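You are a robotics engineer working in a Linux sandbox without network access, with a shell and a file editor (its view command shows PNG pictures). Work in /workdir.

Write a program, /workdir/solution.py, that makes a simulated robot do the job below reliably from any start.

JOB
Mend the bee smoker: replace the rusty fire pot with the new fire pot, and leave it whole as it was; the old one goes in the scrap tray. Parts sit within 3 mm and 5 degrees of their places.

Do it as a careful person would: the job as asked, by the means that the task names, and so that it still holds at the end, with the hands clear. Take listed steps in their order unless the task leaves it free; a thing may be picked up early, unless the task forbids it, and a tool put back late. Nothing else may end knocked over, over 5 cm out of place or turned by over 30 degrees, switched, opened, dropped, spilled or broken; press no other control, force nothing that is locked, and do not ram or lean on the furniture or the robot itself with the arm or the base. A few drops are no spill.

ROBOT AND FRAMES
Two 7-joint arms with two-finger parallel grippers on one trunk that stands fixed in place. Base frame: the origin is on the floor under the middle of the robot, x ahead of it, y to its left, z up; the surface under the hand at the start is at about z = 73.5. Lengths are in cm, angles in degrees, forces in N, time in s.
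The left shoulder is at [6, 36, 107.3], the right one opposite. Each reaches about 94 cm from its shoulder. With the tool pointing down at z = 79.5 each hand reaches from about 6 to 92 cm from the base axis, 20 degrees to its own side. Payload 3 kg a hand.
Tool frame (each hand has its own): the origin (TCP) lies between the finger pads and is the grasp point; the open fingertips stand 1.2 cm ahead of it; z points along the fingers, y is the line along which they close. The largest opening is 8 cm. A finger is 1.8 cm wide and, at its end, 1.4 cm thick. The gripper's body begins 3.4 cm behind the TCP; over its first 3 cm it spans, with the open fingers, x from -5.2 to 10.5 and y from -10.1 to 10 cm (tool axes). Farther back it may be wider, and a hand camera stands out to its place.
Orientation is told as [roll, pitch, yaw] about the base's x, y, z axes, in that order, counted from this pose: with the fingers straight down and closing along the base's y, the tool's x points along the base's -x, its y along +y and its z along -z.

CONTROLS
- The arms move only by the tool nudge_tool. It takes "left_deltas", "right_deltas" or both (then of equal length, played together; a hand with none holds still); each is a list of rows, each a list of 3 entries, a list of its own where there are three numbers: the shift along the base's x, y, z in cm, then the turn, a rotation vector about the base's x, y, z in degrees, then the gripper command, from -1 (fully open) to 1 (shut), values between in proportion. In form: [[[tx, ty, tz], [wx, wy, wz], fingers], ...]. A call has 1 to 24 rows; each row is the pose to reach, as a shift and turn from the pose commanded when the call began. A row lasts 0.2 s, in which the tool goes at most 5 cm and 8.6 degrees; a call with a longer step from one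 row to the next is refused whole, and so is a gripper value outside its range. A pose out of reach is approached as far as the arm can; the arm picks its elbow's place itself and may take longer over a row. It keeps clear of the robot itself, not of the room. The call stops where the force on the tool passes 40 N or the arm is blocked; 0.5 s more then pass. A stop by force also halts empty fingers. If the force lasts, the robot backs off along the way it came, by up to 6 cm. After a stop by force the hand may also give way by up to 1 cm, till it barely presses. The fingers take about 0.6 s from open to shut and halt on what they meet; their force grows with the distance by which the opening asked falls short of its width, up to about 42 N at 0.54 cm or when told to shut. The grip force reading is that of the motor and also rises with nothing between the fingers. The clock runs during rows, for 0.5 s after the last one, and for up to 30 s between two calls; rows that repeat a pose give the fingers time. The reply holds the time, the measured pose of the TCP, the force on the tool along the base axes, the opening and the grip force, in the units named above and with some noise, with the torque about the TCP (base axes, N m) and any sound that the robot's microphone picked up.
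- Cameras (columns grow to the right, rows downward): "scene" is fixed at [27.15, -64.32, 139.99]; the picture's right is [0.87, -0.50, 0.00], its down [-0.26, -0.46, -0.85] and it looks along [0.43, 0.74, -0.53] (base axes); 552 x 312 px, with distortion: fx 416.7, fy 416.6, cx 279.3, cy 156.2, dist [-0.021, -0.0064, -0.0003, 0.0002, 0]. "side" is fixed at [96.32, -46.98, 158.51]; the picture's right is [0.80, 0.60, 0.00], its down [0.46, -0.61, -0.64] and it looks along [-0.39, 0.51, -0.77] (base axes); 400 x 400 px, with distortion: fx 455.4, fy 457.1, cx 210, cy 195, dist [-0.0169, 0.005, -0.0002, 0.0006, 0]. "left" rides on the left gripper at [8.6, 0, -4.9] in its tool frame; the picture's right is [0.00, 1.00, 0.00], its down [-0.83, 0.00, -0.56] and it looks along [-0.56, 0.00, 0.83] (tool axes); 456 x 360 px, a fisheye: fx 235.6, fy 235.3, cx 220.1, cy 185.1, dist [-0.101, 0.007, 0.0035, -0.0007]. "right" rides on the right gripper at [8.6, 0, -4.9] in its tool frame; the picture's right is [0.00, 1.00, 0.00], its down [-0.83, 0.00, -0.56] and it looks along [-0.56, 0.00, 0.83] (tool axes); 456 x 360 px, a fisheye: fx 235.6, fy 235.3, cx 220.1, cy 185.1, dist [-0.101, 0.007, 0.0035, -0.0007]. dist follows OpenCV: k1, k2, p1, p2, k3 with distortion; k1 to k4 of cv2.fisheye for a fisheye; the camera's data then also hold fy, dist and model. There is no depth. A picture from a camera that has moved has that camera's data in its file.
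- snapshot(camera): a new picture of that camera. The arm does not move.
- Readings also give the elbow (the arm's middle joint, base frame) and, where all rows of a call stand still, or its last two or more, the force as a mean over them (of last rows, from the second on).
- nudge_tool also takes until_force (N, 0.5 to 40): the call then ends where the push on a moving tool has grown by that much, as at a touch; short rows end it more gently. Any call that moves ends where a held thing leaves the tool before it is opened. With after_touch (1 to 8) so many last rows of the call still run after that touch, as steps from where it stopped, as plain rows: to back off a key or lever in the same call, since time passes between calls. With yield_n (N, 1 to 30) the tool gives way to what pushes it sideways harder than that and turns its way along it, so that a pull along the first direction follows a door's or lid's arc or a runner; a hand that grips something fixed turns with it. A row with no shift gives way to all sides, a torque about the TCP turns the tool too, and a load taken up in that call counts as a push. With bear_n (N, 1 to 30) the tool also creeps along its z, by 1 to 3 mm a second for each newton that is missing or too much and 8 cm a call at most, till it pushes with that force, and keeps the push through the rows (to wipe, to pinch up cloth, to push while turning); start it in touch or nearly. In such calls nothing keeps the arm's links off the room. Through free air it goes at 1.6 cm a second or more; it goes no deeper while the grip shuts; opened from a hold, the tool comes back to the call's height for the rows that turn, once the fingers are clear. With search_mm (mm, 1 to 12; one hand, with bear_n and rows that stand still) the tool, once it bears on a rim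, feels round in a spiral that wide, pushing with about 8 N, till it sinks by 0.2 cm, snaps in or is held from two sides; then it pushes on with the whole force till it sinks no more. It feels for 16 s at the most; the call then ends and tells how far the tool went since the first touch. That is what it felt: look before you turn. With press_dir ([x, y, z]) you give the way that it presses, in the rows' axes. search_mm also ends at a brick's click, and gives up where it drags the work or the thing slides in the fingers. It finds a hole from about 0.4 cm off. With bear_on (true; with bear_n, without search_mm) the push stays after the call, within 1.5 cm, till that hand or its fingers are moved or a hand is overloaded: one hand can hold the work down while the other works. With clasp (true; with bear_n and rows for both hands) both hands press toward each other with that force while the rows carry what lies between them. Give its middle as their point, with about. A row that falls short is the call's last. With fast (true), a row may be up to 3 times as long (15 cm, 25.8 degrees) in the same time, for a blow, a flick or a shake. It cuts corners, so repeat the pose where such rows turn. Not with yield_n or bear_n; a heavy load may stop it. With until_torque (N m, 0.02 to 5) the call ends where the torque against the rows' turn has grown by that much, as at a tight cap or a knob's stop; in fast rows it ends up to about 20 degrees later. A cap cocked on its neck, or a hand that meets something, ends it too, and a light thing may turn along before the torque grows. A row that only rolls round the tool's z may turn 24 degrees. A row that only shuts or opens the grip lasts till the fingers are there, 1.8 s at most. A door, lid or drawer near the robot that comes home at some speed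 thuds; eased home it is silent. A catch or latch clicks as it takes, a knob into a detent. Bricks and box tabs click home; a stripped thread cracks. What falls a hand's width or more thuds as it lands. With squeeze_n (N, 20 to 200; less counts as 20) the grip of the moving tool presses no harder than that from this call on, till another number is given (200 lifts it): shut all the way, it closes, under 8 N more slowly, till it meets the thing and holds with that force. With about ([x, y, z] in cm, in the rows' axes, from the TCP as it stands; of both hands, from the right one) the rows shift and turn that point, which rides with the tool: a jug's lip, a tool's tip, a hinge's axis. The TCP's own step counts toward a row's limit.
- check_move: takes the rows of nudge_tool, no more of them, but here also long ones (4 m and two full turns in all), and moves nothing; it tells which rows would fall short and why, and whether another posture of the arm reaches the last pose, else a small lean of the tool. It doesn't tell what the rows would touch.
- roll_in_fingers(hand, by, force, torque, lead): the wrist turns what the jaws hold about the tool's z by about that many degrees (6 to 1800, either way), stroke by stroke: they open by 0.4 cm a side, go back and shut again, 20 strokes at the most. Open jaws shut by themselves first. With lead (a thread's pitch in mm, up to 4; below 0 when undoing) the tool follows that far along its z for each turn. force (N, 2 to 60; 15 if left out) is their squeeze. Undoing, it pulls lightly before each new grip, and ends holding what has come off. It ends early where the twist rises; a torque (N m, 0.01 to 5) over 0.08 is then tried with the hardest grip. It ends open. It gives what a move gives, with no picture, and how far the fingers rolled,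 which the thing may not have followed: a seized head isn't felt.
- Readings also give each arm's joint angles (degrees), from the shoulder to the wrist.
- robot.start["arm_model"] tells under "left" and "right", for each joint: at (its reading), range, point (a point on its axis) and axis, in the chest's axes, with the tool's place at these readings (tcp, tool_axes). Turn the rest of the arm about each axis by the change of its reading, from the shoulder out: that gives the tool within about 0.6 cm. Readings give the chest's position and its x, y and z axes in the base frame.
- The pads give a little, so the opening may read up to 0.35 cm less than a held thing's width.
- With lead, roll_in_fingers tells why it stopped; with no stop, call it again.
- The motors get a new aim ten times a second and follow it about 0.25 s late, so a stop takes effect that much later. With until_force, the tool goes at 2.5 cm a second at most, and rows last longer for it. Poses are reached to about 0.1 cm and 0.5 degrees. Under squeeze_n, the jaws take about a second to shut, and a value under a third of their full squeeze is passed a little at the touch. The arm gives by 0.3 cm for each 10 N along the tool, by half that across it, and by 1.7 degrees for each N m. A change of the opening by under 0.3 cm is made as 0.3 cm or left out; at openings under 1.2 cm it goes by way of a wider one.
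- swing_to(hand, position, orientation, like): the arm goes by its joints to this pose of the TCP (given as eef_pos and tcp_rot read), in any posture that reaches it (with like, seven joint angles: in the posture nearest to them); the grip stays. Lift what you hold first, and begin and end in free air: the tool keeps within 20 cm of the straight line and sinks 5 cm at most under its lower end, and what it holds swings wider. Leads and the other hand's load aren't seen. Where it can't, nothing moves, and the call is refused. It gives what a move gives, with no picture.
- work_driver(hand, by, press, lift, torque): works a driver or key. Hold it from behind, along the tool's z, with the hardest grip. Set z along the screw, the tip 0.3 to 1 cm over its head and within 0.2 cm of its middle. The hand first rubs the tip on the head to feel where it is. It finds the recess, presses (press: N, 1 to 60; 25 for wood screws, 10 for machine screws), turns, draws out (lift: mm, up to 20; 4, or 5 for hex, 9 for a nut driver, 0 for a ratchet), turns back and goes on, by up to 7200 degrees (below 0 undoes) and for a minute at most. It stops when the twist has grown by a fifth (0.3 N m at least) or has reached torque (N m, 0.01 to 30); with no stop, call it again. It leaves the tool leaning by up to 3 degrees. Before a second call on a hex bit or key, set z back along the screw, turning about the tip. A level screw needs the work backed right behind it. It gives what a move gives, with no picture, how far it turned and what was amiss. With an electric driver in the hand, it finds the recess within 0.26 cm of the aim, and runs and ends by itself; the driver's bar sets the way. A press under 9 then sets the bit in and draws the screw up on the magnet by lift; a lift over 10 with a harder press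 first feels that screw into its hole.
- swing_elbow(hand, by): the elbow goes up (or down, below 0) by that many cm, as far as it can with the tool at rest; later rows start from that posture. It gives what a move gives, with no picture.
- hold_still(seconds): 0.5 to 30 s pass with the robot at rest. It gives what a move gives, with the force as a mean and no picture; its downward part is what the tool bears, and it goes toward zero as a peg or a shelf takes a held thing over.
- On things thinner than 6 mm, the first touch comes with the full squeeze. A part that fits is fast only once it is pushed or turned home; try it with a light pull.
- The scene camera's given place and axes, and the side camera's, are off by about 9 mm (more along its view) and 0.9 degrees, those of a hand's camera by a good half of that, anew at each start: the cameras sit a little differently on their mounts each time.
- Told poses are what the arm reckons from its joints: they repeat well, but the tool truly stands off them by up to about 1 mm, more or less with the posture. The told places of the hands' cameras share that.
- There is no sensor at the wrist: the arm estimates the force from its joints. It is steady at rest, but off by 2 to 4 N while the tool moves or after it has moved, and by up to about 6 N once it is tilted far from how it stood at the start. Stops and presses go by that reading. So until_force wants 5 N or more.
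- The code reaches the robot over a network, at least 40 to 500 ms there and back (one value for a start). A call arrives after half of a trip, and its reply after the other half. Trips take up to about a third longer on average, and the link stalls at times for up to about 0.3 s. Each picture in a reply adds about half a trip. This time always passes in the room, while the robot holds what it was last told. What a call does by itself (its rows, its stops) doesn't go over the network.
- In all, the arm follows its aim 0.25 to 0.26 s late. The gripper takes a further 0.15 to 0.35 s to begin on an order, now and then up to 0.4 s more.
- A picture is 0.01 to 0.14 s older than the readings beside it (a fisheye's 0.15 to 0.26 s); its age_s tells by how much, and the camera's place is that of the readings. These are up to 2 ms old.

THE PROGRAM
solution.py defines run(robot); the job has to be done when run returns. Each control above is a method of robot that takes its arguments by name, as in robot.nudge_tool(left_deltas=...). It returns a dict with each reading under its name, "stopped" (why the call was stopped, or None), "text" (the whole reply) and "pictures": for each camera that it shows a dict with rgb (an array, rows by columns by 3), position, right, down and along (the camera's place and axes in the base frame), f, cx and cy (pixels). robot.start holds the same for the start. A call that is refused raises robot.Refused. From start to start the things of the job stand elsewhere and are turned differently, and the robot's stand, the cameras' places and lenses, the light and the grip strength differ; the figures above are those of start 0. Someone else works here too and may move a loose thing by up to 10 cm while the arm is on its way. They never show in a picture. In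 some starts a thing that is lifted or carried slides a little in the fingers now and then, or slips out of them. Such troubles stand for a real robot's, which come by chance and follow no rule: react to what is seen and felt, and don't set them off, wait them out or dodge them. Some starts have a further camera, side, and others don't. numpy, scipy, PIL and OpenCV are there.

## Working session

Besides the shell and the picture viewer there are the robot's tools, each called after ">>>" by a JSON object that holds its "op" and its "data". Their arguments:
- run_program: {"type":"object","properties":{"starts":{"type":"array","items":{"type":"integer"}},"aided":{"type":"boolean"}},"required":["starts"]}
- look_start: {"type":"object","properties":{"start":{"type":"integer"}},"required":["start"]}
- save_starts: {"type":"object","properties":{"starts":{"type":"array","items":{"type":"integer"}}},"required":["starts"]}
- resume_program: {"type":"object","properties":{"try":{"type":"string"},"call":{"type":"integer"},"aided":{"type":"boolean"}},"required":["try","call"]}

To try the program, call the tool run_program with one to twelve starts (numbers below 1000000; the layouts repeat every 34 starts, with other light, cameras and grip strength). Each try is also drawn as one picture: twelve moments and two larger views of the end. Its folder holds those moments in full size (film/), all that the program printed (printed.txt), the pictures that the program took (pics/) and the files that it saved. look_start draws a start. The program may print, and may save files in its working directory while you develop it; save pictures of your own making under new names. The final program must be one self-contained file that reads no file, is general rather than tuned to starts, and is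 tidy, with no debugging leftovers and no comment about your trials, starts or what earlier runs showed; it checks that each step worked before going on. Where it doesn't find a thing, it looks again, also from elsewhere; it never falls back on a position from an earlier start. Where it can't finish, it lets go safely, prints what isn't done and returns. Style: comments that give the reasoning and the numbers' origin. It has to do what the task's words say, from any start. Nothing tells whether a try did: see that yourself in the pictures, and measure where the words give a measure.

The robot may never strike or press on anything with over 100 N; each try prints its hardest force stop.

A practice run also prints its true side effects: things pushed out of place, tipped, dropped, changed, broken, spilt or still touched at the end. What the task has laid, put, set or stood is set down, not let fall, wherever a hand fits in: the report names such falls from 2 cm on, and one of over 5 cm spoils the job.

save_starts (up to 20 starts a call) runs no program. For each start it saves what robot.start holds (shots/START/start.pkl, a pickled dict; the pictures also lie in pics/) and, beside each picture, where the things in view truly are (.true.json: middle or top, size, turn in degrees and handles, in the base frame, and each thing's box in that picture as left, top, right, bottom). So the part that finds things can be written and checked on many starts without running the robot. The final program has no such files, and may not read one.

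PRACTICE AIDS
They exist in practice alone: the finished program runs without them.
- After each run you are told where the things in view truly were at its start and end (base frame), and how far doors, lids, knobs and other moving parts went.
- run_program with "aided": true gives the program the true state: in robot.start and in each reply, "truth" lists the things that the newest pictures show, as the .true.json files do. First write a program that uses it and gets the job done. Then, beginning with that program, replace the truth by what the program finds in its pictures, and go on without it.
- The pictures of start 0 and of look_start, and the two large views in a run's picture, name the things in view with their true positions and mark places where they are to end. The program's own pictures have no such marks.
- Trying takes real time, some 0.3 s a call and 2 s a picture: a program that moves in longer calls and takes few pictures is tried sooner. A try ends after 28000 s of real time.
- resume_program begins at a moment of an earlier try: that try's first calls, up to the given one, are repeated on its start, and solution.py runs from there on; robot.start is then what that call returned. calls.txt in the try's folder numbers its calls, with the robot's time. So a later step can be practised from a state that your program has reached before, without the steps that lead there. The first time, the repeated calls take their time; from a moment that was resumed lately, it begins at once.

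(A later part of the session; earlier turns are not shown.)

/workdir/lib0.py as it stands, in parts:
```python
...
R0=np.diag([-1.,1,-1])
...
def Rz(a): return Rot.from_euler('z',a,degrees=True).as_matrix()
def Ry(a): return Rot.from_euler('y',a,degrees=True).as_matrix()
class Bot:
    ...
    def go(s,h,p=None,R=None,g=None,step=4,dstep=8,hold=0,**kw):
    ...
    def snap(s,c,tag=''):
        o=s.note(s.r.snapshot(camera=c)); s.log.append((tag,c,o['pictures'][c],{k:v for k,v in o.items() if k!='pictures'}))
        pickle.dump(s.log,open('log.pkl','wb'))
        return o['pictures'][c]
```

>>> {"op": "run_program", "data": {"starts": [12,17], "aided": true}}

```text
start 12: the program ran to its end; ended at 126 s after 116 calls; force stops 0; side effects: none; picture: runs/009_start12/film.png
truly, at the start (base frame, cm): bee smoker middle [66.5, -12.5, 79.9], turned -97.0 degrees; new fire pot middle [44.9, 5.3, 80.7], turned -113.0 degrees; smoker nozzle middle [66.9, -8.5, 91.0], turned -97.0 degrees; porch scrap top [63.7, 12.5, 73.9], turned 156.0 degrees; scrap tray middle [63.7, 12.5, 75.0], turned 156.0 degrees
truly, at the end (base frame, cm): bee smoker middle [66.4, -12.2, 79.9], turned -98.0 degrees; new fire pot middle [44.9, 5.3, 80.7], turned -113.0 degrees; smoker nozzle middle [66.9, -8.2, 91.0], turned -98.0 degrees; porch scrap top [63.7, 12.5, 73.9], turned 156.0 degrees; scrap tray middle [63.7, 12.5, 75.0], turned 156.0 degrees; smoker leaflet middle [96.5, 14.6, 86.8], turned -102.0 degrees
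7.4, -7.9, 91.0], -97.0, 0)]
go right t 102.4 [67.17, -9.49, 103.95] [-0.1, -0.1, 83.8] F [1.7, -0.9, -0.6] T [0.09, 0.17, -0.04] w 4.4 gf 0.0 None []
go right t 104.8 [67.24, -9.39, 103.98] [-0.1, -0.2, 37.8] F [0.8, -1.4, -0.6] T [0.14, 0.21, 0.02] w 4.4 gf 0.0 None []
go right t 106.2 [67.25, -9.34, 95.58] [-0.1, 0.0, 38.0] F [0.7, -0.8, 1.0] T [0.14, 0.15, 0.02] w 4.4 gf 0.0 None []
go right t 108.6 [67.26, -9.36, 95.54] [0.0, 0.0, 38.1] F [1.1, -1.3, 1.1] T [0.17, 0.17, 0.1] w 2.22 gf 37.3 None []
   TR bell,45 [('bee smok', [66.8, -11.8, 79.9], -97.0, 0), ('smoker n', [67.3, -7.8, 91.0], -97.0, 0)]
go right t 110.3 [67.2, -9.69, 95.64] [0.7, -0.9, 38.3] F [1.4, -1.5, 2.4] T [-0.37, 0.03, 0.17] w 2.22 gf 38.1 None []

   TR 2 [('bee smok', [66.8, -11.9, 80.0], -97.0, 1), ('smoker n', [67.2, -8.1, 91.1], -97.0, 1)]
go right t 112.1 [67.15, -10.12, 95.75] [1.9, -2.5, 38.3] F [2.4, -1.3, 3.2] T [-0.21, 0.33, 0.14] w 2.22 gf 38.1 None []

   TR 4 [('bee smok', [66.8, -12.0, 80.0], -97.0, 2), ('smoker n', [67.2, -8.4, 91.3], -97.0, 2)]
go right t 114.0 [67.14, -10.48, 95.86] [3.2, -3.8, 37.8] F [2.7, -2.1, 6.8] T [-0.45, 0.16, 0.15] w 2.22 gf 37.9 None []

   TR 6 [('bee smok', [66.8, -12.1, 80.1], -97.0, 3), ('smoker n', [67.2, -8.7, 91.4], -97.0, 3)]
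go right t 115.6 [67.08, -10.86, 95.91] [4.6, -5.3, 37.7] F [1.6, -1.7, 5.1] T [-0.35, -0.07, 0.15] w 2.22 gf 38.1 None []

   TR 8 [('bee smok', [66.7, -12.2, 80.2], -97.0, 4), ('smoker n', [67.1, -9.0, 91.5], -97.0, 4)]
go right t 117.3 [67.03, -11.22, 95.97] [5.8, -6.8, 37.7] F [2.3, -1.7, 5.6] T [-0.64, 0.06, 0.1] w 2.24 gf 38.1 None []

   TR 10 [('bee smok', [66.7, -12.3, 80.2], -97.0, 5), ('smoker n', [67.1, -9.3, 91.6], -97.0, 5)]
go right t 119.2 [66.97, -11.66, 96.05] [7.3, -8.2, 37.5] F [1.3, -1.3, 8.2] T [-0.5, 0.01, 0.06] w 2.24 gf 37.9 None []

   TR 12 [('bee smok', [66.7, -12.4, 80.3], -97.0, 6), ('smoker n', [67.0, -9.7, 91.7], -97.0, 6)]
go right t 121.0 [66.94, -12.02, 96.09] [8.7, -9.6, 37.3] F [1.3, -1.0, 9.1] T [-0.73, 0.14, 0.05] w 2.27 gf 37.8 None []

   TR 14 [('bee smok', [66.7, -12.5, 80.3], -97.0, 7), ('smoker n', [67.0, -9.9, 91.8], -97.0, 7)]
go right t 123.4 [67.18, -9.38, 95.59] [0.3, -0.3, 37.9] F [0.5, -0.6, -0.2] T [0.16, 0.31, 0.15] w 2.22 gf 37.7 None []
go right t 125.6 [67.18, -9.39, 95.59] [-0.2, -0.3, 37.9] F [1.4, 0.0, -0.9] T [0.01, 0.22, 0.06] w 4.42 gf 0.1 None []
   TR end [('bee smok', [66.4, -12.2, 79.9], -98.0, 0), ('smoker n', [66.9, -8.2, 91.0], -98.0, 0)]

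start 17: the program ran to its end; ended at 144 s after 116 calls; force stops 0; side effects: none; picture: runs/009_start17/film.png
truly, at the start (base frame, cm): bee smoker middle [65.9, -4.0, 79.9], turned -115.0 degrees; new fire pot middle [51.4, -16.4, 80.7], turned -40.0 degrees; smoker nozzle middle [67.6, -0.3, 91.0], turned -115.0 degrees; porch scrap top [61.3, 23.9, 73.9], turned -90.0 degrees; scrap tray middle [61.3, 23.9, 75.0], turned -90.0 degrees
truly, at the end (base frame, cm): bee smoker middle [66.0, -3.6, 79.9], turned -115.0 degrees; new fire pot middle [51.4, -16.4, 80.7], turned -40.0 degrees; smoker nozzle middle [67.7, 0.1, 91.0], turned -115.0 degrees; porch scrap top [61.3, 23.9, 73.9], turned -90.0 degrees; smoker leaflet middle [97.3, -0.9, 86.8], turned -95.0 degrees; scrap tray middle [61.3, 23.9, 75.0], turned -90.0 degrees
], -115.0, 0)]
go right t 117.5 [67.17, -1.39, 103.98] [-0.2, -0.1, 64.9] F [0.8, 1.2, -0.1] T [-0.12, 0.13, -0.05] w 4.4 gf 0.1 None []
go right t 120.3 [67.24, -1.13, 103.97] [-0.1, -0.2, 19.7] F [-1.1, 1.4, 0.4] T [-0.13, -0.26, 0.18] w 4.4 gf 0.0 None []
go right t 121.8 [67.27, -1.12, 95.58] [-0.1, -0.2, 20.0] F [-0.6, 1.3, 1.0] T [-0.08, -0.16, 0.36] w 4.4 gf 0.0 None []
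go right t 124.5 [67.29, -1.16, 95.56] [-0.1, -0.2, 20.0] F [0.4, 1.0, 0.9] T [-0.16, -0.13, 0.2] w 2.23 gf 43.0 None []
   TR bell,45 [('bee smok', [66.2, -3.4, 79.9], -115.0, 0), ('smoker n', [67.9, 0.3, 91.0], -115.0, 0)]
go right t 126.6 [67.12, -1.53, 95.63] [0.8, -1.1, 20.0] F [0.1, 1.3, 3.0] T [-0.47, -0.04, -0.03] w 2.23 gf 42.7 None []

   TR 2 [('bee smok', [66.1, -3.5, 80.0], -115.0, 1), ('smoker n', [67.7, 0.0, 91.1], -115.0, 1)]
go right t 128.5 [66.93, -1.97, 95.76] [2.0, -2.4, 20.0] F [-0.5, 0.4, 3.8] T [-0.7, 0.19, 0.13] w 2.23 gf 43.0 None []

   TR 4 [('bee smok', [66.1, -3.6, 80.0], -115.0, 2), ('smoker n', [67.6, -0.3, 91.3], -115.0, 2)]
go right t 130.7 [66.81, -2.26, 95.83] [3.2, -3.8, 19.9] F [0.7, 0.3, 5.5] T [-0.74, 0.13, 0.13] w 2.23 gf 42.8 None []

   TR 6 [('bee smok', [66.0, -3.7, 80.1], -115.0, 3), ('smoker n', [67.5, -0.6, 91.4], -115.0, 3)]
go right t 132.6 [66.63, -2.57, 95.93] [4.4, -5.3, 19.7] F [0.6, 1.4, 4.9] T [-0.85, 0.08, 0.16] w 2.23 gf 42.9 None []

   TR 8 [('bee smok', [66.0, -3.8, 80.2], -115.0, 4), ('smoker n', [67.3, -0.9, 91.5], -115.0, 4)]
go right t 134.5 [66.48, -2.99, 95.99] [5.6, -6.6, 19.4] F [-0.3, -0.4, 6.6] T [-0.93, 0.16, -0.07] w 2.23 gf 43.0 None []

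   TR 10 [('bee smok', [65.9, -3.9, 80.2], -115.0, 5), ('smoker n', [67.2, -1.2, 91.6], -115.0, 5)]
go right t 136.7 [66.32, -3.26, 96.05] [6.9, -8.3, 19.3] F [0.6, -0.2, 6.6] T [-0.86, 0.01, -0.02] w 2.24 gf 42.7 None []

   TR 12 [('bee smok', [65.9, -4.0, 80.3], -115.0, 6), ('smoker n', [67.1, -1.4, 91.7], -115.0, 6)]
go right t 138.9 [66.18, -3.69, 96.1] [8.6, -9.8, 19.3] F [-0.6, 0.1, 8.7] T [-0.69, -0.06, 0.09] w 2.26 gf 43.3 None []

   TR 14 [('bee smok', [65.8, -4.1, 80.3], -115.0, 7), ('smoker n', [66.9, -1.7, 91.8], -115.0, 7)]
go right t 141.4 [67.27, -1.11, 95.58] [0.0, -0.2, 20.1] F [0.8, -0.4, -0.2] T [-0.01, -0.25, 0.04] w 2.23 gf 42.8 None []
go right t 143.6 [67.26, -1.15, 95.56] [0.1, -0.2, 20.1] F [0.3, 0.5, -0.1] T [-0.17, -0.05, -0.01] w 4.42 gf 0.1 None []
   TR end [('bee smok', [66.0, -3.6, 79.9], -115.0, 0), ('smoker n', [67.7, 0.1, 91.0], -115.0, 0)]
```

```bash
cd /workdir; for s in 12 17; do grep -B2 "TR" runs/009_start$s/printed.txt | grep -v "^$\|^--" | awk '/^go/{f=$11" "$12" "$13" "$14" "$15" "$16" "$17" "$18; next} /TR/{print $0, f; next} {print}' | sed "s/'bee smok', //; s/'smoker n', //" | cut -c1-170| head -38; done
```

```text
   TR spout,y [([66.5, -12.5, 79.9], -97.0, 0), ([67.0, -8.5, 91.0], -97.0, 0)] F [1.6, -0.6, -1.3] T [0.1, 0.21, 0.09]
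   TR 2 [([66.5, -12.4, 80.0], -97.0, 1), ([67.1, -8.2, 91.0], -97.0, 1)] F [1.1, -0.6, -1.0] T [0.34, 0.19, -0.06]
   TR 4 [([66.5, -12.4, 80.2], -96.0, 2), ([67.0, -7.9, 91.1], -96.0, 3)] F [1.0, -0.2, -1.7] T [0.52, 0.04, 0.11]
   TR 6 [([66.5, -12.5, 80.4], -97.0, 4), ([67.1, -7.7, 91.2], -97.0, 4)] F [1.1, -0.7, -4.9] T [0.17, 0.07, 0.14]
   TR 8 [([66.5, -12.6, 80.6], -97.0, 6), ([67.1, -7.5, 91.2], -97.0, 6)] F [1.2, -0.8, -5.3] T [0.24, 0.03, 0.04]
   TR 10 [([66.5, -12.8, 81.0], -97.0, 8), ([67.2, -7.3, 91.4], -97.0, 8)] F [0.7, -1.5, -6.0] T [0.41, 0.03, -0.06]
   TR 12 [([66.5, -12.8, 81.2], -97.0, 10), ([67.2, -7.0, 91.5], -97.0, 10)] F [-0.5, -1.7, -4.2] T [0.5, -0.06, 0.04]
   TR 14 [([66.6, -12.9, 81.5], -97.0, 11), ([67.3, -6.7, 91.6], -97.0, 12)] F [-0.9, -0.8, -4.1] T [0.36, -0.21, 0.01]
   TR end [([66.7, -11.7, 79.9], -96.0, 0), ([67.1, -7.7, 91.0], -96.0, 0)] F [0.2, -0.9, -0.5] T [0.22, 0.08, 0.05]
   TR spout,45 [([66.6, -11.5, 79.9], -96.0, 0), ([67.0, -7.5, 91.0], -96.0, 0)] F [1.6, 0.7, -1.5] T [-0.04, 0.24, 0.02]
   TR 2 [([66.6, -11.5, 80.0], -96.0, 1), ([67.0, -7.3, 91.0], -96.0, 1)] F [0.6, -0.1, 0.0] T [0.44, 0.04, 0.08]
   TR 4 [([66.6, -11.5, 80.2], -96.0, 2), ([67.1, -7.0, 91.1], -96.0, 3)] F [0.9, 0.0, -3.4] T [0.37, 0.16, -0.12]
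   TR 6 [([66.6, -11.7, 80.4], -96.0, 4), ([67.1, -6.8, 91.2], -96.0, 5)] F [1.2, -0.4, -2.9] T [0.28, 0.08, -0.02]
   TR 8 [([66.6, -11.9, 80.7], -96.0, 6), ([67.1, -6.6, 91.2], -96.0, 7)] F [1.3, -1.9, -3.4] T [0.39, -0.03, -0.08]
   TR 10 [([66.7, -11.9, 80.9], -96.0, 8), ([67.2, -6.3, 91.3], -96.0, 8)] F [-0.5, -1.1, -5.0] T [0.28, -0.23, 0.05]
   TR 12 [([66.7, -12.1, 81.3], -96.0, 11), ([67.2, -6.1, 91.5], -96.0, 11)] F [0.5, -0.7, -4.7] T [0.36, -0.01, 0.11]
   TR 14 [([66.6, -12.2, 81.6], -96.0, 12), ([67.2, -5.9, 91.5], -96.0, 13)] F [-0.7, -0.4, -5.7] T [0.33, -0.08, -0.04]
   TR end [([66.9, -11.2, 79.9], -96.0, 0), ([67.3, -7.1, 91.0], -96.0, 0)] F [0.7, -0.7, 0.1] T [0.11, 0.12, -0.07]
   TR bell,y [([66.9, -11.1, 79.9], -96.0, 0), ([67.4, -7.1, 91.0], -96.0, 0)] F [1.5, -0.5, -0.3] T [0.04, 0.26, 0.05]
   TR 2 [([66.9, -11.2, 79.9], -96.0, 1), ([67.3, -7.4, 91.1], -96.0, 1)] F [1.4, -0.3, 0.9] T [-0.22, 0.11, 0.02]
   TR 4 [([66.9, -11.3, 80.0], -96.0, 2), ([67.3, -7.6, 91.2], -96.0, 2)] F [0.8, -0.6, 2.8] T [-0.03, 0.31, 0.02]
   TR 6 [([66.9, -11.4, 80.1], -96.0, 3), ([67.2, -8.0, 91.3], -96.0, 3)] F [0.9, -0.8, 2.2] T [-0.11, 0.33, 0.09]
   TR 8 [([66.9, -11.5, 80.1], -96.0, 4), ([67.2, -8.3, 91.5], -96.0, 4)] F [0.8, -0.7, 3.5] T [-0.27, 0.23, 0.1]
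   TR 10 [([66.9, -11.7, 80.2], -96.0, 5), ([67.2, -8.6, 91.6], -96.0, 5)] F [-0.2, 0.7, 5.5] T [-0.3, 0.31, 0.02]
.0]]
   TR 12 [([66.9, -11.8, 80.2], -96.0, 6), ([67.2, -8.9, 91.7], -96.0, 6)] F [0.7, -0.7, 6.5] T [-0.1, 0.3, 0.0]
   TR 14 [([66.9, -11.9, 80.3], -96.0, 7), ([67.2, -9.2, 91.8], -96.0, 7)] F [-0.1, 0.1, 8.7] T [-0.13, 0.45, 0.13]
   TR end [([66.9, -12.0, 79.9], -96.0, 0), ([67.3, -8.0, 91.0], -96.0, 0)] F [0.6, -0.6, -2.1] T [0.17, 0.12, 0.08]
   TR side [([66.9, -12.0, 79.9], -96.0, 0), ([67.4, -8.0, 91.0], -96.0, 0)] F [2.6, -0.6, -0.1] T [0.21, 0.32, 0.1]
   TR 2 [([67.0, -12.0, 80.0], -96.0, 1), ([67.7, -8.1, 91.1], -96.0, 1)] F [2.6, -1.6, 0.1] T [0.12, -0.08, 0.04]
   TR 4 [([66.9, -12.0, 80.1], -96.0, 3), ([67.9, -8.1, 91.1], -96.0, 3)] F [1.8, -1.4, 0.4] T [0.13, -0.17, 0.01]
   TR 6 [([66.8, -11.9, 80.2], -97.0, 5), ([68.2, -8.1, 91.2], -97.0, 5)] F [1.8, -1.7, 0.0] T [0.3, -0.24, 0.03]
   TR 8 [([66.5, -11.8, 80.3], -97.0, 7), ([68.3, -8.1, 91.3], -97.0, 7)] F [0.4, -1.0, -2.2] T [0.09, -0.07, 0.08]
   TR 10 [([66.3, -11.8, 80.4], -97.0, 9), ([68.5, -8.1, 91.3], -97.0, 9)] F [1.5, 0.1, -1.9] T [0.09, 0.03, 0.03]
   TR 12 [([66.2, -11.8, 80.4], -97.0, 11), ([68.8, -8.1, 91.4], -97.0, 11)] F [1.3, -0.9, -2.5] T [0.22, 0.02, -0.03]
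   TR 14 [([66.1, -11.6, 80.6], -97.0, 13), ([69.0, -8.1, 91.4], -97.0, 13)] F [1.7, -0.4, -4.0] T [0.18, -0.04, -0.02]
   TR end [([66.9, -11.9, 79.9], -97.0, 0), ([67.4, -7.9, 91.0], -97.0, 0)] F [0.6, -0.5, 0.0] T [0.02, 0.17, 0.01]
   TR bell,45 [([66.8, -11.8, 79.9], -97.0, 0), ([67.3, -7.8, 91.0], -97.0, 0)] F [1.1, -1.3, 1.1] T [0.17, 0.17, 0.1]
   TR spout,y [([65.9, -4.0, 79.9], -115.0, 0), ([67.6, -0.3, 91.0], -115.0, 0)] F [0.1, 1.4, 0.0] T [-0.07, 0.02, 0.21]
   TR 2 [([66.0, -3.8, 80.0], -115.0, 1), ([67.8, 0.0, 91.1], -115.0, 1)] F [0.3, 0.9, 1.3] T [0.03, -0.1, 0.08]
   TR 4 [([66.0, -3.8, 80.2], -115.0, 2), ([67.9, 0.2, 91.1], -115.0, 2)] F [-0.5, 1.1, -0.9] T [0.25, -0.07, 0.31]
   TR 6 [([66.0, -3.7, 80.3], -115.0, 3), ([68.0, 0.5, 91.2], -115.0, 4)] F [0.4, 2.2, -3.1] T [0.2, -0.16, 0.2]
   TR 8 [([66.0, -3.9, 80.6], -115.0, 6), ([68.1, 0.7, 91.2], -115.0, 6)] F [0.2, -0.2, -2.0] T [-0.04, -0.19, 0.03]
   TR 10 [([65.9, -3.9, 80.7], -115.0, 7), ([68.2, 0.9, 91.3], -115.0, 7)] F [-0.3, 0.3, -3.7] T [0.18, -0.09, -0.07]
   TR 12 [([65.9, -4.0, 80.9], -115.0, 9), ([68.4, 1.1, 91.3], -115.0, 9)] F [-0.2, -0.1, -4.5] T [-0.07, -0.2, 0.18]
   TR 14 [([65.8, -4.0, 81.2], -115.0, 11), ([68.4, 1.4, 91.3], -115.0, 11)] F [-0.2, 1.0, -4.8] T [0.05, -0.2, 0.11]
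   TR end [([66.2, -3.3, 79.9], -115.0, 0), ([67.9, 0.4, 91.0], -115.0, 0)] F [0.6, 1.8, 0.1] T [-0.22, -0.04, 0.19]
   TR spout,45 [([66.2, -3.2, 79.9], -115.0, 0), ([67.9, 0.4, 91.0], -115.0, 0)] F [1.9, 0.2, 0.5] T [-0.1, 0.17, 0.17]
   TR 2 [([66.2, -3.1, 80.0], -115.0, 1), ([68.0, 0.7, 91.0], -115.0, 1)] F [1.1, 1.0, 1.1] T [0.34, -0.03, 0.2]
   TR 4 [([66.2, -3.1, 80.2], -115.0, 2), ([68.1, 1.0, 91.1], -115.0, 3)] F [-0.2, 1.7, -1.2] T [0.3, -0.11, 0.0]
   TR 6 [([66.2, -3.2, 80.4], -115.0, 4), ([68.2, 1.2, 91.2], -115.0, 5)] F [-0.5, 1.3, -0.5] T [0.37, -0.24, 0.22]
   TR 8 [([66.2, -3.4, 80.7], -115.0, 6), ([68.3, 1.3, 91.2], -115.0, 7)] F [-1.4, 0.9, -2.0] T [0.25, -0.32, 0.09]
   TR 10 [([66.1, -3.5, 80.9], -115.0, 8), ([68.4, 1.6, 91.3], -115.0, 9)] F [-0.9, 1.0, -3.4] T [0.31, -0.18, 0.21]
   TR 12 [([66.1, -3.7, 81.1], -115.0, 10), ([68.6, 1.8, 91.3], -115.0, 11)] F [-0.4, 0.9, -4.8] T [0.06, -0.1, 0.17]
   TR 14 [([66.0, -3.8, 81.5], -115.0, 12), ([68.6, 2.0, 91.5], -115.0, 13)] F [0.2, 1.0, -5.2] T [0.11, -0.37, 0.07]
   TR end [([66.5, -2.8, 79.9], -115.0, 0), ([68.1, 0.9, 91.0], -115.0, 0)] F [0.3, 0.9, 0.8] T [-0.15, -0.06, 0.12]
   TR bell,y [([66.5, -2.8, 79.9], -115.0, 0), ([68.2, 0.8, 91.0], -115.0, 0)] F [0.0, 1.9, 0.0] T [-0.2, 0.1, 0.13]
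   TR 2 [([66.4, -2.9, 80.0], -115.0, 1), ([68.0, 0.5, 91.1], -115.0, 1)] F [-0.3, 2.1, 2.6] T [-0.42, 0.12, 0.04]
   TR 4 [([66.4, -3.0, 80.0], -115.0, 2), ([67.9, 0.3, 91.3], -115.0, 2)] F [-0.6, 2.7, 4.1] T [-0.44, 0.18, 0.19]
   TR 6 [([66.4, -3.1, 80.1], -115.0, 3), ([67.8, 0.0, 91.4], -115.0, 3)] F [0.0, 1.7, 5.0] T [-0.44, 0.18, 0.27]
   TR 8 [([66.3, -3.2, 80.1], -115.0, 4), ([67.7, -0.3, 91.5], -115.0, 4)] F [0.4, 1.4, 6.4] T [-0.49, 0.3, 0.17]
   TR 10 [([66.3, -3.3, 80.2], -115.0, 5), ([67.6, -0.6, 91.6], -115.0, 5)] F [-0.7, 2.4, 6.7] T [-0.53, 0.22, -0.04]
   TR 12 [([66.2, -3.4, 80.2], -115.0, 6), ([67.5, -0.8, 91.7], -115.0, 6)] F [-0.7, 2.0, 7.2] T [-0.57, 0.36, 0.22]
   TR 14 [([66.2, -3.6, 80.3], -115.0, 7), ([67.3, -1.1, 91.8], -115.0, 7)] F [-0.1, 2.4, 8.0] T [-0.6, 0.26, 0.09]
   TR end [([66.1, -3.7, 79.9], -115.0, 0), ([67.8, 0.0, 91.0], -115.0, 0)] F [-0.2, 0.8, 1.4] T [-0.03, -0.1, 0.29]
   TR side [([66.1, -3.7, 79.9], -115.0, 0), ([67.8, 0.0, 91.0], -115.0, 0)] F [-0.5, 1.3, -0.1] T [-0.28, -0.26, 0.35]
   TR 2 [([66.2, -3.7, 80.0], -115.0, 1), ([68.2, -0.1, 91.0], -115.0, 1)] F [0.6, 0.2, 0.9] T [-0.43, -0.5, 0.02]
   TR 4 [([66.1, -3.6, 80.1], -115.0, 3), ([68.4, -0.2, 91.1], -115.0, 3)] F [1.2, -0.2, -0.1] T [-0.36, -0.61, 0.13]
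   TR 6 [([66.0, -3.5, 80.2], -115.0, 5), ([68.6, -0.3, 91.2], -115.0, 5)] F [0.7, -0.1, 1.3] T [-0.18, -0.57, 0.2]
   TR 8 [([65.8, -3.3, 80.3], -115.0, 7), ([68.8, -0.4, 91.3], -115.0, 7)] F [-0.3, 0.7, -1.4] T [-0.23, -0.32, -0.01]
   TR 10 [([65.7, -3.3, 80.4], -115.0, 9), ([69.0, -0.5, 91.3], -115.0, 9)] F [0.9, 0.7, -2.8] T [-0.24, -0.1, 0.29]
   TR 12 [([65.5, -3.1, 80.5], -115.0, 11), ([69.2, -0.5, 91.4], -115.0, 11)] F [0.1, 0.1, -2.9] T [-0.12, -0.21, 0.15]
   TR 14 [([65.5, -3.1, 80.6], -115.0, 13), ([69.4, -0.7, 91.4], -115.0, 13)] F [-0.3, 0.5, -3.9] T [-0.11, -0.31, 0.17]
   TR end [([66.2, -3.5, 79.9], -115.0, 0), ([67.9, 0.1, 91.0], -115.0, 0)] F [0.0, 0.0, 0.3] T [0.16, 0.04, 0.2]
   TR bell,45 [([66.2, -3.4, 79.9], -115.0, 0), ([67.9, 0.3, 91.0], -115.0, 0)] F [0.4, 1.0, 0.9] T [-0.16, -0.13, 0.2]
   TR 2 [([66.1, -3.5, 80.0], -115.0, 1), ([67.7, 0.0, 91.1], -115.0, 1)] F [0.1, 1.3, 3.0] T [-0.47, -0.04, -0.03]
```

```bash
cd /workdir; cat > e7.py <<'E'
def run(robot):
    b=Bot(robot)
    T=b.truth
    def tr(tag=''):
        b.snap(h)
        print('   TR',tag,[(n[:8],t['centre'],t['yaw'],t['tilt']) for n in ('bee smoker','smoker nozzle') for t in [b.truth[n]]],b.last['right_force'])
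    h='left'
    first=True
    for name,cd,xp,lift in [('y',0,7.5,0),('45',45,7.5,0.3),('45 9',45,9.3,0.5)]:
        sm=T['bee smoker']; yaw=sm['yaw']; ex=Rz(yaw)[:,0]
        c=np.array(sm['centre'])-3.75*ex; c[2]=0
        k=c+1.2*ex
        R=Rz(yaw+160)@Ry(-55)@R0
        hp=c+xp*ex+[0,0,86.3+1.4]-R[:,2]*[1,1,0]*0.5
        if first: b.go('right',hp+[0,0,14]-R[:,2]*6,R,g=1)
        first=False
        b.go('right',hp+[0,0,1.5],R)
        o=b.go('right',hp-[0,0,2],R,step=.3,until_force=5)
        b.go(h,[b.p[h][0],b.p[h][1],104],g=-0.1)
        R=Rz(yaw+cd)@R0
        b.go(h,k+[0,0,104],R)
        b.go(h,k+[0,0,95.6]); 
        b.go(h,g=1,hold=5); tr(name)
        p=b.p[h].copy()
        u=-ex; piv=c+3.6*u+[0,0,85]; ax=np.cross([0,0,1],u)
        popped=False
        for a in (2,4,6,8,10,12,14,16):
            Q=Rot.from_rotvec(a*ax,degrees=True).as_matrix()
            o=b.go(h,piv+Q@(p-piv)+[0,0,lift*a/10],Q@R,dstep=1); print(o['text'].split('chest axes')[-1][60:]); tr(a)
            if 'pop' in o['text']: popped=True; break
        o=b.go(h,b.p[h]+[0,0,1.],step=.3); print(o['text'].split('chest axes')[-1][60:]); tr('up')
        o=b.go(h,p+[0,0,2.2],R,step=.5,dstep=3); print(o['text'].split('chest axes')[-1][60:]); tr('up')
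        o=b.go(h,p+[0,0,5],R); tr('up')
        b.go('right',hp+[0,0,1.5]); tr('free')
        sm=T['bee smoker']; ex=Rz(sm['yaw'])[:,0]
        c2=np.array(sm['centre'])-3.75*ex; c2[2]=0
        p=p+c2-c
        b.go(h,p+[0,0,5],R)
        o=b.go(h,p+[0,0,-1.2],R,step=.3,until_force=20); print(o['text'].split('chest axes')[-1][60:]); tr('down')
        b.go(h,p,R,dstep=3)
        b.go(h,g=-0.1,hold=4); tr('end')
E
cat lib0.py e7.py > solution.py
cat > trs.sh <<'E'
grep -B2 "TR" $1/printed.txt | grep -v "^$\|^--" | awk '/^go/{f=$11" "$12" "$13" "$14" "$15" "$16" "$17" "$18; next} /TR/{print $0, f; next} /heard/{print}' | sed "s/'bee smok', //; s/'smoker n', //" | cut -c1-190
E
```

```text
(no output)
```

>>> {"op": "run_program", "data": {"starts": [17], "aided": true}}

```text
start 17: the program crashed; ended at 17 s after 8 calls; force stops 1, the hardest at 40 N; side effects: porch smoker pot is still touched; porch smoker nozzle is still touched; picture: runs/010_start17/film.png
truly, at the start (base frame, cm): bee smoker middle [65.9, -4.0, 79.9], turned -115.0 degrees; new fire pot middle [51.4, -16.4, 80.7], turned -40.0 degrees; smoker nozzle middle [67.6, -0.3, 91.0], turned -115.0 degrees; porch scrap top [61.3, 23.9, 73.9], turned -90.0 degrees; scrap tray middle [61.3, 23.9, 75.0], turned -90.0 degrees
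truly, at the end (base frame, cm): bee smoker middle [65.9, -4.0, 79.9], turned -115.0 degrees; new fire pot middle [51.4, -16.4, 80.8], turned -40.0 degrees; smoker nozzle middle [67.6, -0.3, 91.0], turned -115.0 degrees; porch scrap top [61.3, 23.9, 73.9], turned -90.0 degrees; smoker leaflet middle [97.3, -0.9, 86.8], turned -95.0 degrees; scrap tray middle [61.3, 23.9, 75.0], turned -90.0 degrees
go right t 2.7 [60.58, -11.16, 105.14] [-0.3, -54.8, 45.2] F [-0.6, 2.8, 1.5] T [-0.14, -0.01, 0.02] w 0.0 gf 32.7 None []
go right t 4.6 [63.28, -8.47, 92.96] [-0.4, -54.7, 45.2] F [-0.9, 3.2, 4.3] T [-0.35, 0.09, 0.0] w 1.0 gf 0.0 stopped in row 5 (right hand): the force on the tool passed its limit at 40 N (the readings are from after the stop); the commanded pose is now the measured one []
go right t 6.1 [63.33, -8.44, 92.87] [-0.7, -54.2, 45.4] F [-1.4, 3.0, 2.9] T [-0.5, 0.09, -0.16] w 0.0 gf 0.1 stopped in row 3 (right hand): the force on the tool changed by as much as was asked; the commanded pose now lies on the row's line, as far along as the tool got []
go left t 7.9 [52.24, 20.1, 104.0] [0.0, 0.0, 0.0] F [0.1, -0.4, 0.2] T [0.01, 0.01, -0.03] w 4.4 gf 0.1 None []
go left t 12.1 [67.0, -1.68, 103.96] [-0.1, 0.0, -115.1] F [-0.6, 0.2, 0.9] T [-0.08, 0.02, -0.06] w 4.4 gf 0.0 None []
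go left t 13.6 [66.98, -1.69, 95.53] [-0.2, 0.0, -115.0] F [0.7, 0.3, 1.4] T [-0.05, 0.15, 0.0] w 4.4 gf 0.0 None []
go left t 16.1 [67.0, -1.66, 95.55] [-0.1, 0.0, -115.0] F [1.4, -0.1, 1.1] T [-0.12, 0.11, 0.01] w 2.3 gf 42.8 None []
Traceback (most recent call last):
  File "solution.py", line 66, in run
    b.go(h,g=1,hold=5); tr(name)
                        ~~^^^^^^
  File "solution.py", line 49, in tr
    print('   TR',tag,[(n[:8],t['centre'],t['yaw'],t['tilt']) for n in ('bee smoker','smoker nozzle') for t in [b.truth[n]]],b.last['right_force'])
                                                                                                                             ~~~~~~^^^^^^^^^^^^^^^
KeyError: 'right_force'
```

```bash
cd /workdir; sh trs.sh runs/010_start17
```

```text
    print('   TR',tag,[(n[:8],t['centre'],t['yaw'],t['tilt']) for n in ('bee smoker','smoker nozzle') for t in [b.truth[n]]],b.last['right_force']) 
```

```bash
cd /workdir; sed -i "s/,b.last\['right_force'\])/)/" e7.py; cat lib0.py e7.py > solution.py
```

```text
(no output)
```

>>> {"op": "run_program", "data": {"starts": [12], "aided": true}}

```text
start 12: the program ran to its end; ended at 133 s after 112 calls; force stops 0; side effects: none; picture: runs/011_start12/film.png
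truly, at the start (base frame, cm): bee smoker middle [66.5, -12.5, 79.9], turned -97.0 degrees; new fire pot middle [44.9, 5.3, 80.7], turned -113.0 degrees; smoker nozzle middle [66.9, -8.5, 91.0], turned -97.0 degrees; porch scrap top [63.7, 12.5, 73.9], turned 156.0 degrees; scrap tray middle [63.7, 12.5, 75.0], turned 156.0 degrees
truly, at the end (base frame, cm): bee smoker middle [66.6, -10.6, 79.9], turned -98.0 degrees; new fire pot middle [44.9, 5.3, 80.7], turned -113.0 degrees; smoker nozzle middle [67.2, -6.6, 91.4], turned -97.0 degrees; porch scrap top [63.7, 12.5, 73.9], turned 156.0 degrees; scrap tray middle [63.7, 12.5, 75.0], turned 156.0 degrees; smoker leaflet middle [96.5, 14.6, 86.8], turned -102.0 degrees
3], -97.0, 8)]
go left t 109.9 [67.33, -6.78, 97.86] [-7.1, -7.3, -52.5] F [-2.1, -1.2, -2.2] T [0.06, -0.16, -0.03] w 2.18 gf 38.2 None []

   TR 10 [('bee smok', [66.7, -11.0, 79.9], -98.0, 0), ('smoker n', [67.4, -6.0, 92.5], -97.0, 10)]
go left t 111.6 [67.39, -6.37, 98.08] [-8.4, -8.5, -52.3] F [-1.1, -1.3, -1.6] T [0.09, -0.09, 0.11] w 2.18 gf 38.3 None []

   TR 12 [('bee smok', [66.7, -11.0, 79.9], -98.0, 0), ('smoker n', [67.4, -5.8, 92.7], -97.0, 12)]
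go left t 113.5 [67.5, -6.0, 98.26] [-10.0, -10.2, -52.0] F [-1.3, 1.7, -1.4] T [-0.22, -0.15, 0.01] w 2.18 gf 37.8 None []

   TR 14 [('bee smok', [66.7, -11.0, 79.9], -98.0, 0), ('smoker n', [67.5, -5.6, 92.9], -97.0, 14)]
go left t 115.1 [67.51, -5.63, 98.48] [-11.3, -11.4, -51.8] F [-0.8, 0.5, -0.4] T [-0.07, -0.07, 0.01] w 2.18 gf 38.1 None []

   TR 16 [('bee smok', [66.7, -11.0, 79.9], -98.0, 0), ('smoker n', [67.5, -5.4, 93.1], -97.0, 16)]
go left t 117.1 [67.56, -5.6, 99.47] [-11.3, -11.4, -51.8] F [-0.8, 1.5, -0.9] T [-0.19, -0.12, 0.03] w 2.18 gf 38.2 None []

   TR up [('bee smok', [66.7, -11.0, 79.9], -98.0, 0), ('smoker n', [67.6, -5.4, 94.1], -97.0, 16)]
go left t 119.8 [67.06, -8.57, 98.9] [0.2, -0.2, -52.6] F [-2.2, 0.4, -1.3] T [-0.02, -0.08, -0.05] w 2.18 gf 38.1 None []

   TR up [('bee smok', [66.7, -11.0, 79.9], -98.0, 0), ('smoker n', [67.2, -7.0, 93.8], -97.0, 0)]
go left t 121.3 [67.05, -8.61, 101.62] [0.1, -0.2, -52.7] F [0.7, 0.1, -0.4] T [-0.02, 0.08, -0.07] w 2.18 gf 38.3 None []
   TR up [('bee smok', [66.7, -11.0, 79.9], -98.0, 0), ('smoker n', [67.3, -7.0, 96.6], -97.0, 0)]
go right t 122.7 [65.69, -17.05, 89.13] [0.1, -55.0, 61.9] F [2.4, 0.5, 0.1] T [0.04, 0.59, 0.28] w 0.0 gf 28.4 None []
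   TR free [('bee smok', [66.7, -11.0, 79.9], -98.0, 0), ('smoker n', [67.3, -7.0, 96.6], -97.0, 0)]
go left t 124.2 [67.11, -8.48, 101.68] [0.1, -0.3, -52.7] F [0.9, 0.1, -1.0] T [-0.04, 0.14, -0.07] w 2.18 gf 38.1 None []
go left t 129.2 [67.09, -8.67, 96.5] [0.3, -0.7, -52.7] F [-0.8, -2.2, 12.7] T [0.11, 0.09, 0.08] w 2.18 gf 38.1 None []

   TR down [('bee smok', [66.7, -11.0, 79.9], -98.0, 0), ('smoker n', [67.3, -7.0, 91.4], -97.0, 0)]
go left t 130.7 [67.04, -8.41, 96.53] [0.2, -0.3, -52.7] F [-0.6, -0.8, -4.3] T [0.09, -0.17, -0.05] w 2.18 gf 38.1 None []
go left t 132.8 [67.08, -8.45, 96.72] [0.2, -0.2, -52.7] F [-0.3, 0.0, -0.8] T [0.07, 0.01, 0.05] w 4.38 gf 0.0 None []
   TR end [('bee smok', [66.6, -10.6, 79.9], -98.0, 0), ('smoker n', [67.2, -6.6, 91.4], -97.0, 0)]
```

```bash
cd /workdir; sh trs.sh runs/011_start12
```

```text
   TR y [([66.5, -12.5, 79.9], -97.0, 0), ([67.0, -8.5, 91.0], -97.0, 0)] F [-0.6, 2.1, 1.2] T [-0.11, 0.01, -0.02]
   TR 2 [([66.5, -12.4, 80.0], -97.0, 1), ([67.0, -8.3, 91.0], -97.0, 1)] F [0.8, -0.5, -2.2] T [0.3, -0.02, 0.04]
   TR 4 [([66.5, -12.3, 80.0], -97.0, 1), ([67.0, -8.0, 91.1], -97.0, 3)] F [0.0, -1.1, -3.6] T [0.32, 0.07, 0.03]
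   TR 6 [([66.5, -12.3, 80.0], -97.0, 1), ([67.0, -7.8, 91.2], -97.0, 4)] F [-1.2, -1.0, -5.0] T [0.14, -0.02, 0.0]
   TR 8 [([66.5, -12.2, 80.0], -97.0, 1), ([67.1, -7.5, 91.3], -97.0, 6)] F [-0.2, -0.4, -4.8] T [0.29, 0.1, -0.01]
   TR 10 [([66.6, -11.9, 79.9], -97.0, 0), ([67.2, -7.2, 91.4], -97.0, 7)] F [0.6, 1.3, -3.2] T [0.15, -0.12, 0.08]
   TR 12 [([66.6, -12.0, 79.9], -97.0, 0), ([67.2, -7.0, 91.5], -97.0, 9)] F [-1.2, -0.7, -3.7] T [0.15, 0.03, 0.01]
   TR 14 [([66.6, -11.9, 79.9], -97.0, 0), ([67.2, -6.7, 91.6], -97.0, 11)] F [0.0, 1.1, -3.5] T [-0.13, 0.0, -0.01]
   TR 16 [([66.6, -11.9, 79.9], -97.0, 0), ([67.2, -6.5, 91.7], -97.0, 13)] F [-1.1, 0.1, -1.6] T [-0.02, 0.02, -0.01]
   TR up [([66.6, -11.9, 79.9], -97.0, 0), ([67.2, -6.5, 92.7], -97.0, 13)] F [0.2, 0.5, -2.1] T [-0.14, 0.15, 0.09]
   TR up [([66.6, -11.9, 79.9], -97.0, 0), ([67.0, -8.3, 93.2], -97.0, 3)] F [0.2, 0.4, -0.1] T [-0.06, 0.05, 0.04]
   TR up [([66.6, -11.9, 79.9], -97.0, 0), ([67.0, -8.3, 96.0], -97.0, 3)] F [0.2, 0.8, -0.3] T [-0.03, 0.08, 0.06]
   TR free [([66.6, -11.9, 79.9], -97.0, 0), ([67.0, -8.3, 96.0], -97.0, 3)] F [2.5, 1.4, 1.0] T [-0.07, 0.61, 0.34]
   TR down [([66.6, -11.9, 79.9], -97.0, 0), ([67.2, -7.7, 92.2], -97.0, 2)] F [-1.6, 0.3, -1.0] T [-0.02, -0.05, 0.01]
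   TR end [([66.6, -11.9, 79.9], -97.0, 0), ([67.1, -7.8, 91.8], -97.0, 1)] F [-1.3, 0.4, -0.4] T [-0.04, -0.1, 0.04]
   TR 45 [([66.6, -11.9, 79.9], -97.0, 0), ([67.1, -7.8, 91.8], -97.0, 1)] F [-0.5, -1.1, 0.0] T [-0.01, 0.32, 0.08]
   TR 2 [([66.6, -11.8, 79.9], -97.0, 0), ([67.2, -7.6, 92.0], -97.0, 2)] F [-0.2, 0.5, -1.9] T [-0.09, 0.13, -0.15]
   TR 4 [([66.6, -11.8, 79.9], -97.0, 0), ([67.2, -7.4, 92.1], -97.0, 4)] F [-0.3, 1.7, -2.4] T [-0.2, -0.02, 0.04]
   TR 6 [([66.6, -11.8, 79.9], -97.0, 0), ([67.3, -7.2, 92.2], -97.0, 6)] F [-0.7, 0.2, -2.2] T [-0.07, -0.11, -0.1]
   TR 8 [([66.6, -11.8, 79.9], -97.0, 0), ([67.3, -7.0, 92.4], -97.0, 8)] F [-1.6, 0.6, -2.2] T [-0.05, -0.11, -0.05]
   TR 10 [([66.6, -11.8, 79.9], -97.0, 0), ([67.4, -6.8, 92.6], -97.0, 10)] F [-1.0, 0.6, -1.1] T [0.03, -0.08, 0.01]
   TR 12 [([66.6, -11.8, 79.9], -97.0, 0), ([67.4, -6.6, 92.7], -97.0, 12)] F [0.1, 1.0, 0.0] T [-0.16, 0.08, -0.01]
   TR 14 [([66.6, -11.8, 79.9], -97.0, 0), ([67.4, -6.3, 92.8], -97.0, 14)] F [-0.7, 1.2, -0.6] T [-0.14, -0.03, 0.1]
   TR 16 [([66.6, -11.8, 79.9], -97.0, 0), ([67.4, -6.1, 92.9], -97.0, 16)] F [-0.8, 2.4, -0.8] T [-0.2, -0.02, 0.03]
   TR up [([66.6, -11.8, 79.9], -97.0, 0), ([67.5, -6.1, 94.0], -97.0, 16)] F [-0.9, 0.1, 0.0] T [0.11, -0.12, 0.0]
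   TR up [([66.6, -11.8, 79.9], -97.0, 0), ([67.2, -7.8, 94.0], -97.0, 0)] F [-0.2, -0.5, -0.4] T [0.1, 0.0, -0.04]
   TR up [([66.6, -11.8, 79.9], -97.0, 0), ([67.2, -7.8, 96.8], -97.0, 0)] F [1.9, 1.0, -1.7] T [-0.1, 0.26, -0.09]
   TR free [([66.6, -11.8, 79.9], -97.0, 0), ([67.2, -7.7, 96.8], -97.0, 0)] F [3.3, 1.9, 0.3] T [-0.04, 0.52, 0.33]
   TR down [([66.7, -11.7, 79.9], -98.0, 0), ([67.3, -7.7, 91.5], -97.0, 0)] F [-3.7, 1.5, 11.9] T [0.2, 0.2, -0.01]
   TR end [([66.7, -11.2, 79.9], -98.0, 0), ([67.3, -7.1, 91.5], -97.0, 1)] F [-0.8, 1.3, -0.8] T [-0.14, 0.02, -0.02]
   TR 45 9 [([66.7, -11.2, 79.9], -98.0, 0), ([67.3, -7.1, 91.5], -97.0, 1)] F [0.3, -0.2, -1.3] T [0.06, 0.14, 0.09]
   TR 2 [([66.7, -11.1, 79.9], -98.0, 0), ([67.3, -6.8, 91.6], -97.0, 2)] F [-0.5, 0.8, -5.6] T [0.05, -0.07, -0.01]
   TR 4 [([66.7, -11.0, 79.9], -98.0, 0), ([67.3, -6.6, 92.0], -97.0, 4)] F [-1.0, 0.7, -1.4] T [-0.25, -0.27, -0.08]
   TR 6 [([66.7, -11.0, 79.9], -98.0, 0), ([67.4, -6.4, 92.1], -97.0, 6)] F [-0.4, 1.5, -1.3] T [-0.13, 0.07, -0.01]
   TR 8 [([66.7, -11.0, 79.9], -98.0, 0), ([67.4, -6.3, 92.3], -97.0, 8)] F [-0.9, 1.4, -1.7] T [-0.05, 0.01, 0.14]
   TR 10 [([66.7, -11.0, 79.9], -98.0, 0), ([67.4, -6.0, 92.5], -97.0, 10)] F [-2.1, -1.2, -2.2] T [0.06, -0.16, -0.03]
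   TR 12 [([66.7, -11.0, 79.9], -98.0, 0), ([67.4, -5.8, 92.7], -97.0, 12)] F [-1.1, -1.3, -1.6] T [0.09, -0.09, 0.11]
   TR 14 [([66.7, -11.0, 79.9], -98.0, 0), ([67.5, -5.6, 92.9], -97.0, 14)] F [-1.3, 1.7, -1.4] T [-0.22, -0.15, 0.01]
   TR 16 [([66.7, -11.0, 79.9], -98.0, 0), ([67.5, -5.4, 93.1], -97.0, 16)] F [-0.8, 0.5, -0.4] T [-0.07, -0.07, 0.01]
   TR up [([66.7, -11.0, 79.9], -98.0, 0), ([67.6, -5.4, 94.1], -97.0, 16)] F [-0.8, 1.5, -0.9] T [-0.19, -0.12, 0.03]
   TR up [([66.7, -11.0, 79.9], -98.0, 0), ([67.2, -7.0, 93.8], -97.0, 0)] F [-2.2, 0.4, -1.3] T [-0.02, -0.08, -0.05]
   TR up [([66.7, -11.0, 79.9], -98.0, 0), ([67.3, -7.0, 96.6], -97.0, 0)] F [0.7, 0.1, -0.4] T [-0.02, 0.08, -0.07]
   TR free [([66.7, -11.0, 79.9], -98.0, 0), ([67.3, -7.0, 96.6], -97.0, 0)] F [2.4, 0.5, 0.1] T [0.04, 0.59, 0.28]
   TR down [([66.7, -11.0, 79.9], -98.0, 0), ([67.3, -7.0, 91.4], -97.0, 0)] F [-0.8, -2.2, 12.7] T [0.11, 0.09, 0.08]
   TR end [([66.6, -10.6, 79.9], -98.0, 0), ([67.2, -6.6, 91.4], -97.0, 0)] F [-0.3, 0.0, -0.8] T [0.07, 0.01, 0.05]
```

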